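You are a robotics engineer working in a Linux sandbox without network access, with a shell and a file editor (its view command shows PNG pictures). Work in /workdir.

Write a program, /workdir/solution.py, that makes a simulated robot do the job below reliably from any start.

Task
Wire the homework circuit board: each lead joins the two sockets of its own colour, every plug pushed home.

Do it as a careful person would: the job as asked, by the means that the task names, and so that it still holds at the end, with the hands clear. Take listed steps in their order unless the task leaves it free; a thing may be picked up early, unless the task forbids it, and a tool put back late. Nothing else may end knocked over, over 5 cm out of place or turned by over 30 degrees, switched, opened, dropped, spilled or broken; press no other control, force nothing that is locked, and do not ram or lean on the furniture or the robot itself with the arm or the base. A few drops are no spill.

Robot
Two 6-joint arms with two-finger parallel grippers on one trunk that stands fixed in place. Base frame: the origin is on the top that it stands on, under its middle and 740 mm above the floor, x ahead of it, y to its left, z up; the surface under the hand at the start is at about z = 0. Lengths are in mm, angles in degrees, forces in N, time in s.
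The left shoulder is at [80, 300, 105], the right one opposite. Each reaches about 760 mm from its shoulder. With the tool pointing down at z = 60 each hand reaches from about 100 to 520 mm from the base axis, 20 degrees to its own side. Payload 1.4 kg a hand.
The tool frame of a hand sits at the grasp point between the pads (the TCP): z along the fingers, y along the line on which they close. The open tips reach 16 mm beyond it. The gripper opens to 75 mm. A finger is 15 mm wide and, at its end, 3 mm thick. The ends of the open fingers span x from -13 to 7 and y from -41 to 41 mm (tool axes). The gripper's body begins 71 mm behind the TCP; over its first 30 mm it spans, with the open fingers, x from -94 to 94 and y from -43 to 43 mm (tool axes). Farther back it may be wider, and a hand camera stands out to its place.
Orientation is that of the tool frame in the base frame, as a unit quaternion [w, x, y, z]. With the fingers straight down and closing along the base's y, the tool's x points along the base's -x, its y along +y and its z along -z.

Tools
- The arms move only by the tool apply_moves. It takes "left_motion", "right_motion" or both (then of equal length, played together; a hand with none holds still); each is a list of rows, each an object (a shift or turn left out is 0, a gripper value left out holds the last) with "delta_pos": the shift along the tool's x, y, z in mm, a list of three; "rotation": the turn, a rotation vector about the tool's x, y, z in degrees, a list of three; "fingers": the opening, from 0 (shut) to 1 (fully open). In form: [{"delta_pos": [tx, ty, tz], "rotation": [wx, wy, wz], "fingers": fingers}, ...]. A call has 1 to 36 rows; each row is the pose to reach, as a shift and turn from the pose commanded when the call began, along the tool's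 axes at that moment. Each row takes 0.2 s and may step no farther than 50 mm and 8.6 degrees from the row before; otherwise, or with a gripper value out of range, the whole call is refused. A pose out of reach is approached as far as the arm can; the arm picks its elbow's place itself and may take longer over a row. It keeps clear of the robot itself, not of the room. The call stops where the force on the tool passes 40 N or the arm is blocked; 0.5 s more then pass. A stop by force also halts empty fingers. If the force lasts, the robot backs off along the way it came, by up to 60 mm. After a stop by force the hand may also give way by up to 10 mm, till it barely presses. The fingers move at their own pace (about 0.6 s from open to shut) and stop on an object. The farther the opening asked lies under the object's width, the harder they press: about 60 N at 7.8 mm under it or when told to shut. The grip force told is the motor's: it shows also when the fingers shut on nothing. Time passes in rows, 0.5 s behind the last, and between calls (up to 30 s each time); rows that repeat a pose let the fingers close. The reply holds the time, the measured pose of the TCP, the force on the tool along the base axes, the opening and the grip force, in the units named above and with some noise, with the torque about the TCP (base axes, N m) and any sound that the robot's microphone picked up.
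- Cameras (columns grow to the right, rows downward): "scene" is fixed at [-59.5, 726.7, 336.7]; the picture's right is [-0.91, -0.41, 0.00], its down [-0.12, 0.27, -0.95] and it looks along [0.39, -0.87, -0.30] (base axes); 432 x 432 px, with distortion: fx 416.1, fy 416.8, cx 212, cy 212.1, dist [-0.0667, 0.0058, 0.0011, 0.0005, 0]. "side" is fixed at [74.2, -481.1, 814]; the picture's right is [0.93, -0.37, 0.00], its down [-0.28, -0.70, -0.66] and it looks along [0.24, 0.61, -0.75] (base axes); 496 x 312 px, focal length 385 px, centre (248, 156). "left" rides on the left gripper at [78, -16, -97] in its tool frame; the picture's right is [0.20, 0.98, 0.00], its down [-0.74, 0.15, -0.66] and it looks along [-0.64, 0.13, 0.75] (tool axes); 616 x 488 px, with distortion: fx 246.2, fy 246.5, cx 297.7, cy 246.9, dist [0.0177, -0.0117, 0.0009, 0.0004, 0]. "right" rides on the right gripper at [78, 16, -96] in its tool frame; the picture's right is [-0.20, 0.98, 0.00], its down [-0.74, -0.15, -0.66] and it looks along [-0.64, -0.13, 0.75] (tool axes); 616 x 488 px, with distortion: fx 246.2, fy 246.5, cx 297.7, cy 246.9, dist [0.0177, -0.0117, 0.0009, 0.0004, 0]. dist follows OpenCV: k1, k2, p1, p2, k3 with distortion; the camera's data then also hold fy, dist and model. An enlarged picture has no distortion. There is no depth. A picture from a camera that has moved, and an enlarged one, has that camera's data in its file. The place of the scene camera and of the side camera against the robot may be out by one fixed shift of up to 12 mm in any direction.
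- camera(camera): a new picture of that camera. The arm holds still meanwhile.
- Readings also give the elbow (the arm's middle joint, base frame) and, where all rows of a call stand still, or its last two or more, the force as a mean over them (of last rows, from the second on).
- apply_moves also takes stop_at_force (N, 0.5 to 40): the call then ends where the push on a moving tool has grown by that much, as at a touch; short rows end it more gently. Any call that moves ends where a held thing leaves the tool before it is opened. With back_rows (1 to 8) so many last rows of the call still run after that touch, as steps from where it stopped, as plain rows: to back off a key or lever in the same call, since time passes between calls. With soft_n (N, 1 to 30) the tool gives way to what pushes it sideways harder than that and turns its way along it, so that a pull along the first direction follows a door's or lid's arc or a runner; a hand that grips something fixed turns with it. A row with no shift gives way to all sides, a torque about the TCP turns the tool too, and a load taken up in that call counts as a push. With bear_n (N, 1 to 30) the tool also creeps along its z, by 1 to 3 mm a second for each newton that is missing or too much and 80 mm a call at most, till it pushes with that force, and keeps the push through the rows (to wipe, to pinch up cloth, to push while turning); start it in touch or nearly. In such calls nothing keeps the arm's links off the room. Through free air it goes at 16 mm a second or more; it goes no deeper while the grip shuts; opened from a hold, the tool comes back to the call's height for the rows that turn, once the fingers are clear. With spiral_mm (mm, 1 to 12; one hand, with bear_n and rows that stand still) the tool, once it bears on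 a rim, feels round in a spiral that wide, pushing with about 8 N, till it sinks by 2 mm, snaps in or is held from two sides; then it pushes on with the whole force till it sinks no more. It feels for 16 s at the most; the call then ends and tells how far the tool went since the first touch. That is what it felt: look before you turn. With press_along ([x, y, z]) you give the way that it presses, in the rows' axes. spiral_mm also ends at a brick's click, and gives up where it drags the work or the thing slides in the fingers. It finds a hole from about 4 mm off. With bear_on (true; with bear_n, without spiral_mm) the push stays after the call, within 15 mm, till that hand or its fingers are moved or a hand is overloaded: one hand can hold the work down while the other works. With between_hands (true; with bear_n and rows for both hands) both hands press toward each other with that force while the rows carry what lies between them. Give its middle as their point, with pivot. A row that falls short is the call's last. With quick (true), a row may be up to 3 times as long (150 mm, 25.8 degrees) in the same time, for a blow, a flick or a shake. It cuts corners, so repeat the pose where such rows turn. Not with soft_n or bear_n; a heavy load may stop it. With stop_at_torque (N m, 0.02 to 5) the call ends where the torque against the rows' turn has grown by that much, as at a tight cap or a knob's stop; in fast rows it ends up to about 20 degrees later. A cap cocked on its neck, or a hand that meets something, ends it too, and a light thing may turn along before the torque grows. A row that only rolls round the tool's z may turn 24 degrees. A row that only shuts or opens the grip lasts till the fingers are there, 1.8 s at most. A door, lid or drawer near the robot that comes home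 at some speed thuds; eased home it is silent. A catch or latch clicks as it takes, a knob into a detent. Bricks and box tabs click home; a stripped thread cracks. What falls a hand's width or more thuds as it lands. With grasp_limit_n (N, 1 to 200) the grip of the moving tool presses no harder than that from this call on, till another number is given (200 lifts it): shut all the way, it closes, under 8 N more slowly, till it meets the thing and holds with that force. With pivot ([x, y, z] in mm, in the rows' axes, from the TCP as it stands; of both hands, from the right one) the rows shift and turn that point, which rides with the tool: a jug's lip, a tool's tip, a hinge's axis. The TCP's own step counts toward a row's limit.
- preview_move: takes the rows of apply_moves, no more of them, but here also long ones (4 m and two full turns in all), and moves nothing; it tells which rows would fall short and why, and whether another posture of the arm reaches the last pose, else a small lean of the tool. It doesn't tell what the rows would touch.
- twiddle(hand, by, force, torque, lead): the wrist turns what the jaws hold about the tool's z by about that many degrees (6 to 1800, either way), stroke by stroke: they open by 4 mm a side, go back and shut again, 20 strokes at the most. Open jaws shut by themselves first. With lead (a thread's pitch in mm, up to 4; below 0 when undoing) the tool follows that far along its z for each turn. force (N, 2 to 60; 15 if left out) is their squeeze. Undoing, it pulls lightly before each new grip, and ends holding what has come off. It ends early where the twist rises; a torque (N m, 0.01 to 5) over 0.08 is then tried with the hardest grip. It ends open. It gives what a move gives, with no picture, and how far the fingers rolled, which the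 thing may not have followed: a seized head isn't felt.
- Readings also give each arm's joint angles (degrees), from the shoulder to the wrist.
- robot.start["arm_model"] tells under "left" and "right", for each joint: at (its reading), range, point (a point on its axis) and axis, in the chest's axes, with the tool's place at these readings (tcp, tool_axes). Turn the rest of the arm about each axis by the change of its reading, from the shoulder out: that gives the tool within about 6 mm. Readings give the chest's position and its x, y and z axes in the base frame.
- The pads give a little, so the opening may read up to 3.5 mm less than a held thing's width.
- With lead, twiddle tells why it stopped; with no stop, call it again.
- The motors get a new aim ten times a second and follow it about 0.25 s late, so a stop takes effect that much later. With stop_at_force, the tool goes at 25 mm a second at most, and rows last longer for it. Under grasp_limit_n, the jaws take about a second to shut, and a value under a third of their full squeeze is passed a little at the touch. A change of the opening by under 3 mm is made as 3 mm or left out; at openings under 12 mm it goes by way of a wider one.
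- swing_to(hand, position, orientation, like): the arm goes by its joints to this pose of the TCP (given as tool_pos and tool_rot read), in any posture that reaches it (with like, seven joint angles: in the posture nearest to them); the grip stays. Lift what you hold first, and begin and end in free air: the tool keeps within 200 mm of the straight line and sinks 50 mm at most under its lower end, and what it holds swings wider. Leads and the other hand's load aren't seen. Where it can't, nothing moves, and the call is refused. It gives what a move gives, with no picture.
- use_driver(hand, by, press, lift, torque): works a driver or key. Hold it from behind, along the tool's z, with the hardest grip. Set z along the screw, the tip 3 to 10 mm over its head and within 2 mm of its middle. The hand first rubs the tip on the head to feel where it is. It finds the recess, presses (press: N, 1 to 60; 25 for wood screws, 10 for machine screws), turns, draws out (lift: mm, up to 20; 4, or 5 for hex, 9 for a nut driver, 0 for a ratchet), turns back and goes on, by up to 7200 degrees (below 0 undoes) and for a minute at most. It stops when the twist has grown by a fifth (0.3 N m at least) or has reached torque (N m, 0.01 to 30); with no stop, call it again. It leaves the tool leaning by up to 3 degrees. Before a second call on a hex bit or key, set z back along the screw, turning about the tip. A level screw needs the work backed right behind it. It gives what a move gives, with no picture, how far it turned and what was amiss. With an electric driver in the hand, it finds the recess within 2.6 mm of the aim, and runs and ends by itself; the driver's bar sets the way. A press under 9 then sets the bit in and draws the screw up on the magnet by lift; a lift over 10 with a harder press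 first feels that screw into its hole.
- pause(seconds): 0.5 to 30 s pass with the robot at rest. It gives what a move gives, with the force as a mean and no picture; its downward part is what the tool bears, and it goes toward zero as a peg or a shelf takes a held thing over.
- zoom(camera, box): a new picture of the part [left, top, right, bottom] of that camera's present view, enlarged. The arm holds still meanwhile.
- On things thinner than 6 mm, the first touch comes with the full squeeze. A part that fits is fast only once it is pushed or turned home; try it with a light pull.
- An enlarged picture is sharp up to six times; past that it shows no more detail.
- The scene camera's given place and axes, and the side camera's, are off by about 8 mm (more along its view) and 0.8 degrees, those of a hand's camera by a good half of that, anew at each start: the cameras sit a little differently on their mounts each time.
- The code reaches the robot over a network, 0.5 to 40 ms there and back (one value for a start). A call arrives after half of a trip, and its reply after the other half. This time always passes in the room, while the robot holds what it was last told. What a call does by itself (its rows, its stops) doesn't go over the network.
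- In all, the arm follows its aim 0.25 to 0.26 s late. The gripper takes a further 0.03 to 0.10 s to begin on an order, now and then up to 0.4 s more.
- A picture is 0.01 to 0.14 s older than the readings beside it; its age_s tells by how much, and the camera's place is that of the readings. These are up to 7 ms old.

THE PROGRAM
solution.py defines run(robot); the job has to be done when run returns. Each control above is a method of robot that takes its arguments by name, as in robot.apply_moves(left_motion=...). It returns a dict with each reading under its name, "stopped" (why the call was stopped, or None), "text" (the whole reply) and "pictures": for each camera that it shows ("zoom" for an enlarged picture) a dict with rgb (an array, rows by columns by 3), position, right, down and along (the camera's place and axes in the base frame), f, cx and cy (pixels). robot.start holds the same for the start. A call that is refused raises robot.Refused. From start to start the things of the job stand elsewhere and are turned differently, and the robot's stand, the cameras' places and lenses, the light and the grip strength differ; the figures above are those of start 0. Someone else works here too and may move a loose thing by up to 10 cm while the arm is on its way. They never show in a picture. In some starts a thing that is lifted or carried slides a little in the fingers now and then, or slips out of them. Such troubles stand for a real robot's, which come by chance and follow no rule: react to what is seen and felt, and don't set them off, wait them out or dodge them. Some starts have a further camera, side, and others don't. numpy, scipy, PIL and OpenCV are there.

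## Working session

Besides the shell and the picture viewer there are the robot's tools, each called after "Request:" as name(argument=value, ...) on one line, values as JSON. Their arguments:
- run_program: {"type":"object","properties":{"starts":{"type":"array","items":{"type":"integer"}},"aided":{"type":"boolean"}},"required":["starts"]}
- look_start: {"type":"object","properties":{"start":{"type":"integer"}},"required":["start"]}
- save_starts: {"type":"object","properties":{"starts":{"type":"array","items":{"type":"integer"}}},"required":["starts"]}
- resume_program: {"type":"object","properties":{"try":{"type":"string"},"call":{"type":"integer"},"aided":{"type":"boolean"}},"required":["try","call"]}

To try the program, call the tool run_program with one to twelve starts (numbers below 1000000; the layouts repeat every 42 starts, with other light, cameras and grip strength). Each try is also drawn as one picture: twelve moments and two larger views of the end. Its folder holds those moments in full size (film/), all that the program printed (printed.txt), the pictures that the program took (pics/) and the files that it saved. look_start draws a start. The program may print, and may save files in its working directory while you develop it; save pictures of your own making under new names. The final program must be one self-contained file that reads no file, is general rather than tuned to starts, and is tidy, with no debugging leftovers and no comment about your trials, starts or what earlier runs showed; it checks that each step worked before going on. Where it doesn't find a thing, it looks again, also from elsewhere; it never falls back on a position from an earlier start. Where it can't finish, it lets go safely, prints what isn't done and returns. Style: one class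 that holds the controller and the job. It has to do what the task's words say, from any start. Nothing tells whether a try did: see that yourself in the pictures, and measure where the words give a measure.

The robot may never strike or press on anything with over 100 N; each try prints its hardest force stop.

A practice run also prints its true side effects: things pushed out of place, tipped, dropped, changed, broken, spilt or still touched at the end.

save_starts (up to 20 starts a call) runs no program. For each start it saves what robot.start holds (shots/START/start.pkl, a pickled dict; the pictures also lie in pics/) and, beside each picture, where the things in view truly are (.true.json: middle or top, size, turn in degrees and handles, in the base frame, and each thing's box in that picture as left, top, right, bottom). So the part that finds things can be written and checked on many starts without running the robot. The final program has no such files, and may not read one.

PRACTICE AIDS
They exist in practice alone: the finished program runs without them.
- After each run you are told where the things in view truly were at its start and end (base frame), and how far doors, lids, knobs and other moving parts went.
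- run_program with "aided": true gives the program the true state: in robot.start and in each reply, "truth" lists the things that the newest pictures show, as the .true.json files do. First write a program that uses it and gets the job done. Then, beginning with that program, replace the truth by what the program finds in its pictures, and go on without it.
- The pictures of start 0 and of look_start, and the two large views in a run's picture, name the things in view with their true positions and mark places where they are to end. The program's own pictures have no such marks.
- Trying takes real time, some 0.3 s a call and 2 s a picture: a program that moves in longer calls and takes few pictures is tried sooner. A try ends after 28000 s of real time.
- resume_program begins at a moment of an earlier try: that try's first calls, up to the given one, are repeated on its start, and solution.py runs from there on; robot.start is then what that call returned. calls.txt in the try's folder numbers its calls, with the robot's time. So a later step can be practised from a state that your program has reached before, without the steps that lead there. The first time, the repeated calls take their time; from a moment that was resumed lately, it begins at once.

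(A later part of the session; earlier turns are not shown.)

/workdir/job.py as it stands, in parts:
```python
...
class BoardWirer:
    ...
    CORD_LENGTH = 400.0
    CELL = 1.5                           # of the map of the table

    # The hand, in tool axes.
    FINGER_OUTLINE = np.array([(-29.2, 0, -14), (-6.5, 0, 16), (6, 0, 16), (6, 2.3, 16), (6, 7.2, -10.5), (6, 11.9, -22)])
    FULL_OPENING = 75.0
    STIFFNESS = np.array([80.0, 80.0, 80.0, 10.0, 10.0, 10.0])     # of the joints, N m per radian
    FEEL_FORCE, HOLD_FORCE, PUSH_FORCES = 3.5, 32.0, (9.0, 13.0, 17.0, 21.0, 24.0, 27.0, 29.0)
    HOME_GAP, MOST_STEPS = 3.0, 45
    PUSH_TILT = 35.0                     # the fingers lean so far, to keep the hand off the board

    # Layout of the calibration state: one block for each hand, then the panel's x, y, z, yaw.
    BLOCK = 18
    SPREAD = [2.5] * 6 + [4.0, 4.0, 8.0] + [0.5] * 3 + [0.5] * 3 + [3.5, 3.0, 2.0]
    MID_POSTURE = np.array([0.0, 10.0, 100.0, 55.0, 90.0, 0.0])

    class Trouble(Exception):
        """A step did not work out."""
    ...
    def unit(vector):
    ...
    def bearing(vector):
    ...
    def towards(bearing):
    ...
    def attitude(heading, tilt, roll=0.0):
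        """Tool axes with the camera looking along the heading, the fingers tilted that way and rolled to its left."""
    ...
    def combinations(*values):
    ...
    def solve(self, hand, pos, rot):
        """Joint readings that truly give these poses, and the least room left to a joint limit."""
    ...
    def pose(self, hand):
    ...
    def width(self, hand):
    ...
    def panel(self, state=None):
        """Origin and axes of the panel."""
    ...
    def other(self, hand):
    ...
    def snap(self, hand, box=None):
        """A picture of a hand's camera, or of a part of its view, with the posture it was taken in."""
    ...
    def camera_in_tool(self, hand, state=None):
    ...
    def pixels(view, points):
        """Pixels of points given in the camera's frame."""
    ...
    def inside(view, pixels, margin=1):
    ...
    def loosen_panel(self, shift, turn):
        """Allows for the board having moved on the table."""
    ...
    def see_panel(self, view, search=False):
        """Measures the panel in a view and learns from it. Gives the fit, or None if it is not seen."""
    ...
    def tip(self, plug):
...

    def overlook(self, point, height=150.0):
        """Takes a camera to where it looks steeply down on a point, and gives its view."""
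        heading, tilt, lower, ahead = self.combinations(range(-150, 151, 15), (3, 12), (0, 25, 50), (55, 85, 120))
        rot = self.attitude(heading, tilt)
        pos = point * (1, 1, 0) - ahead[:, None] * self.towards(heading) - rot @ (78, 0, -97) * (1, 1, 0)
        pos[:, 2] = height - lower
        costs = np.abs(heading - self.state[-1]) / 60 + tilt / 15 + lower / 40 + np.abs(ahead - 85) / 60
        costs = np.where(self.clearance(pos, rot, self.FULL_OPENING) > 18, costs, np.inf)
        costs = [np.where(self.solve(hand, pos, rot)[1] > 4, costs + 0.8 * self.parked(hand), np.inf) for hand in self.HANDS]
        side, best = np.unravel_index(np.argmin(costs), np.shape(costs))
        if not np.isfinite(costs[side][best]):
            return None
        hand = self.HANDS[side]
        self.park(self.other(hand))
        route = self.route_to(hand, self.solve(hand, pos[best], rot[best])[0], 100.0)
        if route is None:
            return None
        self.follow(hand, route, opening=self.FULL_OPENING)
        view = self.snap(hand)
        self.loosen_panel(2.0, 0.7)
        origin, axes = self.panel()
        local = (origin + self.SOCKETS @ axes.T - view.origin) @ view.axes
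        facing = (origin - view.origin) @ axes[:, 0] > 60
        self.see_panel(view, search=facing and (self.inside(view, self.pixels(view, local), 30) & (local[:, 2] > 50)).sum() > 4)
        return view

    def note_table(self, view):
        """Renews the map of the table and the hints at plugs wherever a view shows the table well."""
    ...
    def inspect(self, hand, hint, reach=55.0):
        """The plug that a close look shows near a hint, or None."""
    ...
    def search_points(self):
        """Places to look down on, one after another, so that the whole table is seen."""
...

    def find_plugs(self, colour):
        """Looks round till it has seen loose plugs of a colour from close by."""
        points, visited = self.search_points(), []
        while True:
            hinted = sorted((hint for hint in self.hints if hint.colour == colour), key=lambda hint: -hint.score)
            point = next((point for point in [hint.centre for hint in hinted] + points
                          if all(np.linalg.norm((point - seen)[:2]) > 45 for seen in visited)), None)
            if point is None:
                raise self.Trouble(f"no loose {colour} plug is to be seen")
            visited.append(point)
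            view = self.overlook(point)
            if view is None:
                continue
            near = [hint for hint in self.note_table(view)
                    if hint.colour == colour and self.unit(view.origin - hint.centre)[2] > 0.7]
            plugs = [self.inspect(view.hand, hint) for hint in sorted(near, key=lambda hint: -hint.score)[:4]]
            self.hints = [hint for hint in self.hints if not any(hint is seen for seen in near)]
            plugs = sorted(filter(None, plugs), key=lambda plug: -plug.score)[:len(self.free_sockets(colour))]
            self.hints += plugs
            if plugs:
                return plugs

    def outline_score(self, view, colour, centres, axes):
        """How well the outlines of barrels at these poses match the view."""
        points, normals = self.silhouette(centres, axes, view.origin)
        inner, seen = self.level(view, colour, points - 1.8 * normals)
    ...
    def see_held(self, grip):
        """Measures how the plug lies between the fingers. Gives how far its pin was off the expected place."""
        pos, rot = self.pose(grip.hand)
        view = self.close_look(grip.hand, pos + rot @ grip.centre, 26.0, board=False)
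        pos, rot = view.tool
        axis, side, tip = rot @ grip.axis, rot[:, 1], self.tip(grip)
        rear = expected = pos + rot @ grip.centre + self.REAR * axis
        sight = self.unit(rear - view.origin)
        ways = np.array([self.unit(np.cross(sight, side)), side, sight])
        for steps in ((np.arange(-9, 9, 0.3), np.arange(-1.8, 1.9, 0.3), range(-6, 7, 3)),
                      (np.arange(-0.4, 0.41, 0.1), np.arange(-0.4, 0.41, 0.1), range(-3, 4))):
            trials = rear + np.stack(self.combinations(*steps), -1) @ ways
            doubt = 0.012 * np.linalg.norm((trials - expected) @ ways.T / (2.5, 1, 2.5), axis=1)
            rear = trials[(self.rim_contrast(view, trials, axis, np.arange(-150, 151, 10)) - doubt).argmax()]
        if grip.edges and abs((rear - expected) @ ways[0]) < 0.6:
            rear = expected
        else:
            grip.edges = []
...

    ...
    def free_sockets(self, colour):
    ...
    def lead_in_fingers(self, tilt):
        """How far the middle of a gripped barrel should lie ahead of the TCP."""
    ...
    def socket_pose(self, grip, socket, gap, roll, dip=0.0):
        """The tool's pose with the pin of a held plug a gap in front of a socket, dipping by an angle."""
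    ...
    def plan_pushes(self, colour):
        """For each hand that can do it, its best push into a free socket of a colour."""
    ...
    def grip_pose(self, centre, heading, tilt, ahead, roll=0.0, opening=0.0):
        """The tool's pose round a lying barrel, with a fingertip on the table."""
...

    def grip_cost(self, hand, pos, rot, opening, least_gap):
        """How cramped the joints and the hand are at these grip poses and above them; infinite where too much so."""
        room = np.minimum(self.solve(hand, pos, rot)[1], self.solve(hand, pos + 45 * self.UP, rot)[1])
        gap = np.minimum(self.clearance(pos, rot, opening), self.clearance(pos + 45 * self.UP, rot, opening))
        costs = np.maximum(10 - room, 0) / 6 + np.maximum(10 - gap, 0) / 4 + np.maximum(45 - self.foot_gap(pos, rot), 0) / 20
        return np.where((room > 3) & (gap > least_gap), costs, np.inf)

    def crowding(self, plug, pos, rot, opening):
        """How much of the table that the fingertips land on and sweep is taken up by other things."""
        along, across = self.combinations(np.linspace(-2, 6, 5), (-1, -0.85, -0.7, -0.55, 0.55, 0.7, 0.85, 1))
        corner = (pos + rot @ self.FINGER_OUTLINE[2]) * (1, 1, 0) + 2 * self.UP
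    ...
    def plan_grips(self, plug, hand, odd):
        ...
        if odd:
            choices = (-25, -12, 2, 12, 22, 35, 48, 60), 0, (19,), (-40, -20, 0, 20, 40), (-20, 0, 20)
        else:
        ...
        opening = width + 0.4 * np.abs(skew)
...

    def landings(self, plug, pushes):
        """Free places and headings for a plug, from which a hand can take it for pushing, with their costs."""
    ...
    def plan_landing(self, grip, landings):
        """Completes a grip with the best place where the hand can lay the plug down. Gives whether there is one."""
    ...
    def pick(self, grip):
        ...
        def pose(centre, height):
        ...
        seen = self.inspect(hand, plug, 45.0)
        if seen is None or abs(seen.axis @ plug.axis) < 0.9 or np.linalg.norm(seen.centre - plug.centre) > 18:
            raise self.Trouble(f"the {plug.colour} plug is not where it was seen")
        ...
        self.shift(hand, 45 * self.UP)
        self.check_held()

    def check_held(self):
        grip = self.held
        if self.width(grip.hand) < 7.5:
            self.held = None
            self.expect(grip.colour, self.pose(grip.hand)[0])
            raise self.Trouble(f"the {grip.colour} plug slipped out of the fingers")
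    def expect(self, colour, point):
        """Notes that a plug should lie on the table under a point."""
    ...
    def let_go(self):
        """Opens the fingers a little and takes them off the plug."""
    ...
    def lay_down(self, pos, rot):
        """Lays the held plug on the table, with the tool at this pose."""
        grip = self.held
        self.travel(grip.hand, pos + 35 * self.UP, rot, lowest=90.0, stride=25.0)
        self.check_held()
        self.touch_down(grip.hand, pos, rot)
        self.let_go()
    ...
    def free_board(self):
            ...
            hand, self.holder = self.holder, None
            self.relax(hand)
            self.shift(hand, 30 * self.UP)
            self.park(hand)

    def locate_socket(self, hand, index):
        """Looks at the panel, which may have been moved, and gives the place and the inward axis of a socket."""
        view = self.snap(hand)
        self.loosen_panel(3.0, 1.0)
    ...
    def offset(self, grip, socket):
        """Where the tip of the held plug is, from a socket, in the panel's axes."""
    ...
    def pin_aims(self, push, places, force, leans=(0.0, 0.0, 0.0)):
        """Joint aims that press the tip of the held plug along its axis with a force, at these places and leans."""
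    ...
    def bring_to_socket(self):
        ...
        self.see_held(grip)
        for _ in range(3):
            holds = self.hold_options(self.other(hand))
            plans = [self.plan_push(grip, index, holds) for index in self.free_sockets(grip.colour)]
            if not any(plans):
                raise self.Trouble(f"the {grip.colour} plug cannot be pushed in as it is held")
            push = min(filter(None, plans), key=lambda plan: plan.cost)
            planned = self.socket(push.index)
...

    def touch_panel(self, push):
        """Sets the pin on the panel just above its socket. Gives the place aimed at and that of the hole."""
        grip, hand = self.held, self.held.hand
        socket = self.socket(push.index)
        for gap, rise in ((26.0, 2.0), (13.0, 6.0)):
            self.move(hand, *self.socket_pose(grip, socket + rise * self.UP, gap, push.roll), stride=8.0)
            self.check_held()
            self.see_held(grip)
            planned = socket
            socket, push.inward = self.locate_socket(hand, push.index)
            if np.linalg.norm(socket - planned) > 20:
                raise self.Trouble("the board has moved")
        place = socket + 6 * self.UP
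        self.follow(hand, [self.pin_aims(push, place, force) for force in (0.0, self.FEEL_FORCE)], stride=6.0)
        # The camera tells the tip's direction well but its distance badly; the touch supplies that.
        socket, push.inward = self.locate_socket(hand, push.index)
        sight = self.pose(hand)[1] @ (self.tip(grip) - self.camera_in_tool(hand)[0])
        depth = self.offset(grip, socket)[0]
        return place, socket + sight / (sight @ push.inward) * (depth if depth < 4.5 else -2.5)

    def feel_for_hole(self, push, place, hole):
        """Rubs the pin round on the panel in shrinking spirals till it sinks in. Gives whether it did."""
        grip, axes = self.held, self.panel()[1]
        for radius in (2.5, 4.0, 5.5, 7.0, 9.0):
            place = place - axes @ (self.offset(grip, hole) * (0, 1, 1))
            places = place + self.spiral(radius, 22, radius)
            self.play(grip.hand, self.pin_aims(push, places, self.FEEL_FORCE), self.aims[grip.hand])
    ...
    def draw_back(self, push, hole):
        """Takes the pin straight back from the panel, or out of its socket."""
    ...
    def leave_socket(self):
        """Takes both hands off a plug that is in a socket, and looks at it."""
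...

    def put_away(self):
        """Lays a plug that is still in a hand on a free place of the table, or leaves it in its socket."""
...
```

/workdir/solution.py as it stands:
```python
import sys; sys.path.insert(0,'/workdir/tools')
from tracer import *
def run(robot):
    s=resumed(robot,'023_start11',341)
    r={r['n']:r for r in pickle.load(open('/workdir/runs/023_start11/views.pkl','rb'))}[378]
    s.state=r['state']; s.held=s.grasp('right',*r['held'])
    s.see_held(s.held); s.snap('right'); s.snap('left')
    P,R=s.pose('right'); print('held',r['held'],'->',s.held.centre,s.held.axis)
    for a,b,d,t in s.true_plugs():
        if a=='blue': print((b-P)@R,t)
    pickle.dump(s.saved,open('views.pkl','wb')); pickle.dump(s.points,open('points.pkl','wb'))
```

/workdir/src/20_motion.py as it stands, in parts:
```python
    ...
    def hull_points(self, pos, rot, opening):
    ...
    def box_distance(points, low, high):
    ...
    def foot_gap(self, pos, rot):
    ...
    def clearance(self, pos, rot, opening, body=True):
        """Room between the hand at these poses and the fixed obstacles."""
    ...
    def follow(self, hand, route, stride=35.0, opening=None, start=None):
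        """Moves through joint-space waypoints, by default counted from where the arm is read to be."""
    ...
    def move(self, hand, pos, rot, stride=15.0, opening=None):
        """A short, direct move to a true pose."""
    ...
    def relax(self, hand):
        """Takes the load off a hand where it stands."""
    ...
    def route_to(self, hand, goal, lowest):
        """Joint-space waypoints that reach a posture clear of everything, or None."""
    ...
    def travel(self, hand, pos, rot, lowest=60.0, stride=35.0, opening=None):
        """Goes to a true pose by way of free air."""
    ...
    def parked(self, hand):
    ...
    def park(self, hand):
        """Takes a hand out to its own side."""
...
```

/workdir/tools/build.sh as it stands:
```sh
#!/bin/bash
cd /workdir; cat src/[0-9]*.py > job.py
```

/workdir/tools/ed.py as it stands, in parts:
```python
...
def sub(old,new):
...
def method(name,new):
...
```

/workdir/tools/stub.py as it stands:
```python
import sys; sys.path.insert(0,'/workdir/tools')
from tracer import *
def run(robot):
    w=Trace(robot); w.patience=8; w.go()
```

Request:
resume_program(try="023_start11", call=378, aided=true)

```text
start 11: the program ran to its end; ended at 588 s after 3 calls; force stops 0; side effects: circuit board is still touched; circuit blue lead a is still touched; circuit yellow lead is still touched; picture: runs/024_start11/film.png
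truly, at the start (base frame, mm): yellow test lead middle [234.0, 111.0, 5.0]; yellow banana plug middle [214.0, 238.0, 6.0], turned 2.0 degrees; yellow banana plug middle [255.0, 239.0, 6.0], turned 1.0 degrees; blue test lead middle [286.0, 29.0, 5.0]; blue banana plug middle [269.0, 156.0, 6.0], turned -1.0 degrees; blue banana plug middle [309.0, 155.0, 6.0], turned -1.0 degrees; red test lead middle [308.0, -183.0, 5.0]; red banana plug middle [210.0, -247.0, 6.0], turned 114.0 degrees; red banana plug middle [194.0, -210.0, 6.0], turned 114.0 degrees; black test lead middle [369.0, 36.0, 3.0]; black banana plug middle [346.0, 153.0, 6.0], turned 4.0 degrees; black banana plug middle [387.0, 156.0, 6.0], turned 4.0 degrees; homework circuit board middle [517.0, 69.0, 62.0], turned -90.0 degrees; yellow fish t-shirt middle [476.0, 578.0, 32.0], its own corners (two of the hem, then the upper outer ends) [[458.0, 569.0, 21.0], [479.0, 563.0, 1.0], [495.0, 638.0, 1.0], [500.0, 473.0, 8.0]], the middle of its top edge [538.0, 574.0, 1.0], 19% lying open
truly, at the end (base frame, mm): yellow test lead middle [328.0, 152.0, 21.0]; yellow banana plug middle [204.0, 252.0, 6.0], turned 34.0 degrees; yellow banana plug middle [400.0, 259.0, 11.0], turned -7.0 degrees; blue test lead middle [328.0, 55.0, 28.0]; blue banana plug middle [426.0, 176.0, 55.0], turned 25.0 degrees; blue banana plug middle [457.0, -34.0, 45.0], turned -82.0 degrees; red test lead middle [384.0, 56.0, 30.0]; red banana plug middle [457.0, 48.0, 45.0], turned -90.0 degrees; red banana plug middle [457.0, 130.0, 45.0], turned -89.0 degrees; black test lead middle [376.0, -2.0, 20.0]; black banana plug middle [456.0, -75.0, 45.0], turned -90.0 degrees; black banana plug middle [457.0, 89.0, 45.0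], turned -89.0 degrees; homework circuit board middle [517.0, 69.0, 62.0], turned -90.0 degrees; yellow fish t-shirt middle [476.0, 578.0, 32.0], its own corners (two of the hem, then the upper outer ends) [[458.0, 569.0, 21.0], [479.0, 563.0, 1.0], [495.0, 638.0, 1.0], [500.0, 473.0, 8.0]], the middle of its top edge [538.0, 574.0, 1.0], 19% lying open
held ('blue', array([-9.6, -0.2, 19.7]), array([-0.8, -0. ,  0.6])) -> [-9.2  0.5 18.7] [-0.8 -0.   0.6]
[-16.6  -0.9  24.2] 94
[ -91.3 -184.9  -39.9] 90
```

```bash
cd /workdir && ls runs/024_start11/pics | tail; python tools/mont.py viz/a.png 3 0.8 $(ls runs/024_start11/pics/*.png | tail -3)
```

```text
425_zoom.json
425_zoom.png
426_zoom.json
426_zoom.png
427_right.json
427_right.png
428_left.json
428_left.png
```

View /workdir/viz/a.png

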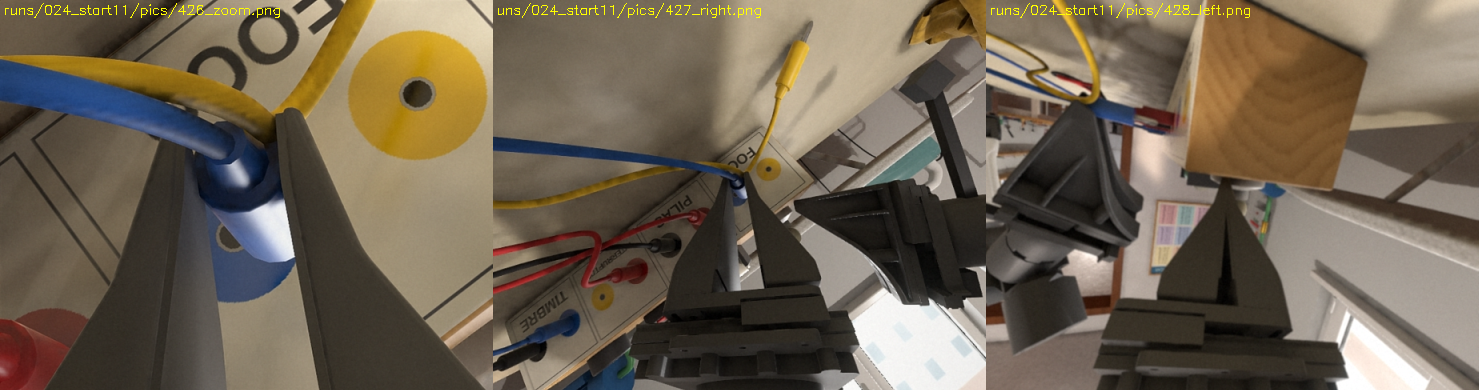

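```bash
cd /workdir && python - <<'E'
import sys; sys.path.insert(0,'tools')
from ed import *
# odd grips: keep the camera off the table
sub("choices = (-25, -12, 2, 12, 22, 35, 48, 60), 0,","choices = (-25, -12, 2, 12, 22, 35, 44), 0,")
method('grip_cost','''
    def grip_cost(self, hand, pos, rot, opening, least_gap):
        """How cramped the joints and the hand are at these grip poses and above them; infinite where too much so."""
        room = np.minimum(self.solve(hand, pos, rot)[1], self.solve(hand, pos + 45 * self.UP, rot)[1])
        gap = np.minimum(self.clearance(pos, rot, opening), self.clearance(pos + 45 * self.UP, rot, opening))
        above = (self.hull_points(pos, rot, opening)[..., 2] - self.hull[:, 3])[..., self.hull[:, 2] < -40].min(-1)
        costs = (np.maximum(10 - room, 0) / 6 + np.maximum(10 - gap, 0) / 4
                 + np.maximum(45 - self.foot_gap(pos, rot), 0) / 20)
        return np.where((room > 3) & (gap > least_gap) & (above > 8), costs, np.inf)
''')
sub("if seen is None or abs(seen.axis @ plug.axis) < 0.9 or np.linalg.norm(seen.centre - plug.centre) > 18:","if seen is None or abs(seen.axis @ plug.axis) < 0.9:")
sub("""np.arange(-1.8, 1.9, 0.3), range(-6, 7, 3)),
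                      (np.arange(-0.4, 0.41, 0.1), np.arange(-0.4, 0.41, 0.1), range(-3, 4))):""","""np.arange(-1.8, 1.9, 0.3), (-3, 0, 3)),
                      (np.arange(-0.4, 0.41, 0.1), np.arange(-0.4, 0.41, 0.1), range(-2, 3))):""")
method('find_plugs','''
    def find_plugs(self, colour):
        """Looks round till it has seen loose plugs of a colour from close by."""
        points, visited = self.search_points(), []
        while True:
            hinted = [hint for hint in self.hints if hint.colour == colour
                      and sum(np.linalg.norm(hint.centre - seen) < 45 for seen in visited) < 2]
            hint = max(hinted, key=lambda hint: hint.score, default=None)
            if not (hint or points):
                raise self.Trouble(f"no loose {colour} plug is to be seen")
            visited.append(hint.centre if hint else points.pop(0) * (1, 1, 0))
            view = self.overlook(visited[-1], whim=min(len(visited) - 1 + self.setbacks[colour], 3) / 2)
            if view is None:
                continue
            near = [seen for seen in self.note_table(view)
                    if seen.colour == colour and self.unit(view.origin - seen.centre)[2] > 0.7]
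            if hint and all(np.linalg.norm(seen.centre - hint.centre) > 28 for seen in near):
                near.append(hint)
            plugs = [self.inspect(view.hand, seen) for seen in sorted(near, key=lambda seen: -seen.score)[:4]]
            self.hints = [old for old in self.hints if not any(old is seen for seen in near)]
            plugs = sorted(filter(None, plugs), key=lambda plug: -plug.score)[:len(self.free_sockets(colour))]
            self.hints += plugs
            if plugs:
                return plugs
''')
method('overlook','''
    def overlook(self, point, height=150.0, whim=0.0):
        """Takes a camera to where it looks steeply down on a point, and gives its view. Whim varies the stand."""
        heading, tilt, lower, ahead = self.combinations(range(-150, 151, 15), (3, 12), (0, 25, 50), (55, 85, 120))
        rot = self.attitude(heading, tilt)
        pos = point * (1, 1, 0) - ahead[:, None] * self.towards(heading) - rot @ (78, 0, -97) * (1, 1, 0)
        pos[:, 2] = height - lower
        costs = (np.abs(heading - self.state[-1]) / 60 + tilt / 15 + lower / 40 + np.abs(ahead - 85) / 60
                 + whim * self.dice.random(len(tilt)))
        costs = np.where(self.clearance(pos, rot, self.FULL_OPENING) > 18, costs, np.inf)
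        costs = [np.where(self.solve(hand, pos, rot)[1] > 4, costs + 0.8 * self.parked(hand), np.inf)
                 for hand in self.HANDS]
        side, best = np.unravel_index(np.argmin(costs), np.shape(costs))
        if not np.isfinite(costs[side][best]):
            return None
        hand = self.HANDS[side]
        self.park(self.other(hand))
        route = self.route_to(hand, self.solve(hand, pos[best], rot[best])[0], 100.0)
        if route is None:
            return None
        self.follow(hand, route, opening=self.FULL_OPENING)
        view = self.snap(hand)
        self.loosen_panel(2.0, 0.7)
        origin, axes = self.panel()
        local = (origin + self.SOCKETS @ axes.T - view.origin) @ view.axes
        in_view = self.inside(view, self.pixels(view, local), 30) & (local[:, 2] > 50)
        self.see_panel(view, search=(origin - view.origin) @ axes[:, 0] > 60 and in_view.sum() > 4)
        return view
''')
method('touch_panel','''
    def touch_panel(self, push):
        """Sets the pin on the panel just above its socket. Gives the place aimed at and that of the hole."""
        grip, hand = self.held, self.held.hand
        socket = self.socket(push.index)
        for gap, rise, touch in ((26.0, 2.0, False), (13.0, 6.0, True), (13.0, 11.0, True)):
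            self.move(hand, *self.socket_pose(grip, socket + rise * self.UP, gap, push.roll), stride=8.0)
            self.check_held()
            self.see_held(grip)
            planned = socket
            socket, push.inward = self.locate_socket(hand, push.index)
            if np.linalg.norm(socket - planned) > 20:
                raise self.Trouble("the board has moved")
            if not touch:
                continue
            place = socket + rise * self.UP
            self.follow(hand, [self.pin_aims(push, place, force) for force in (0.0, self.FEEL_FORCE)], stride=6.0)
            socket, push.inward = self.locate_socket(hand, push.index)
            depth = self.offset(grip, socket)[0]
            if depth < 3.5 or rise > 10:
                break
            self.draw_back(push, socket)        # the pin may have slipped into the hole: touch higher up
        # The camera tells the tip's direction well but its distance badly; the touch supplies that.
        sight = self.pose(hand)[1] @ (self.tip(grip) - self.camera_in_tool(hand)[0])
        return place, socket + sight / (sight @ push.inward) * depth
''')
sub("""        self.relax(hand)
        return self.snapped or self.offset(grip, self.locate_socket(hand, push.index)[0])[0] > full - 5
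""","""        self.relax(hand)
        if self.snapped:
            return True
        self.see_held(grip)
        miss = self.offset(grip, self.locate_socket(hand, push.index)[0]) - (full, 0, 0)
        return self.width(hand) > 7.5 and (np.abs(miss) < (7, 4, 5)).all()
""")
method('check_held','''
    def check_held(self):
        if self.width(self.held.hand) < 7.5:
            raise self.Trouble(f"the {self.held.colour} plug has slipped")
''')
sub("""        self.travel(grip.hand, pos + 35 * self.UP, rot, lowest=90.0, stride=25.0)
        self.check_held()
""","""        self.travel(grip.hand, pos + 35 * self.UP, rot, lowest=90.0, stride=25.0)
""")
method('put_away','''
    def put_away(self, choosy):
        """Lays a plug that is still in a hand on the table, if choosy on a free place, or leaves it in its socket."""
        held = self.held
        if held is None:
            return
        if held.index is not None:
            self.leave_socket()
            return
        pos, rot = self.pose(held.hand)
        if self.width(held.hand) < 2.0:
            self.expect(held.colour, pos)
            self.let_go()
            return
        plug = SimpleNamespace(colour=held.colour, centre=pos + rot @ held.centre, axis=rot @ held.axis)
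        flip = 0.0 if held.axis[0] < 0 else 180.0
        tilt = np.clip(np.degrees(np.arctan(-held.axis[2] / held.axis[0])), -25.0, 42.0)
        grip = SimpleNamespace(hand=held.hand, plug=plug, flip=flip, tilt=tilt, ahead=self.lead_in_fingers(tilt),
                               cost=0.0)
        if not (choosy and self.plan_landing(grip, self.landings(plug, self.plan_pushes(held.colour)))):
            back = max(75 - self.box_distance((pos - self.panel()[0]) @ self.panel()[1], *self.BODY), 0)
            grip.landing = self.grip_pose(pos - back * self.panel()[1][:, 0], self.bearing(rot[:, 1]) - 90, tilt, 0.0)
        self.lay_down(*grip.landing)
''')
sub("""        for _ in range(3):
            try:
                for hand in self.HANDS:
                    self.relax(hand)
                self.free_board()
                self.put_away()""","""        for choosy in (True, True, False, False):
            try:
                for hand in self.HANDS:
                    self.relax(hand)
                self.free_board()
                self.put_away(choosy)""")
sub("HOME_GAP, MOST_STEPS = 3.0, 45","HOME_GAP, MOST_STEPS = 3.0, 60")
E
bash tools/build.sh; python -c "import job"; cp tools/stub.py solution.py; sed -i 's/patience=8/patience=12/' solution.py tools/stub.py; grep -h "tip touch" runs/023*/trace.txt | sed 's/.*touch \[ *//' | awk '{print $1}' | sort -n | tr '\n' ' '
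```

```text
-6.3 -4.5 -4.1 -4. -3.9 -3.4 -3.4 -3.2 -3. -2.9 -2.9 -2.9 -2.8 -2.8 -2.7 -2.5 -2.5 -2.4 -2.4 -2.3 -2.3 -2.2 -2.1 -2.1 -2.1 -2. -1.9 -1.9 -1.9 -1.9 -1.9 -1.8 -1.7 -1.7 -1.6 -1.6 -1.5 -1.4 -1.4 -1.3 -1.3 -1.3 -1.3 -1.3 -1.3 -1.2 -1.2 -1.1 -1.1 -1. -1. -0.9 -0.8 -0.7 -0.4 -0.3 -0.2 -0.2 -0.2 -0.1 0.3 1.1 1.3 1.5 5. 
```

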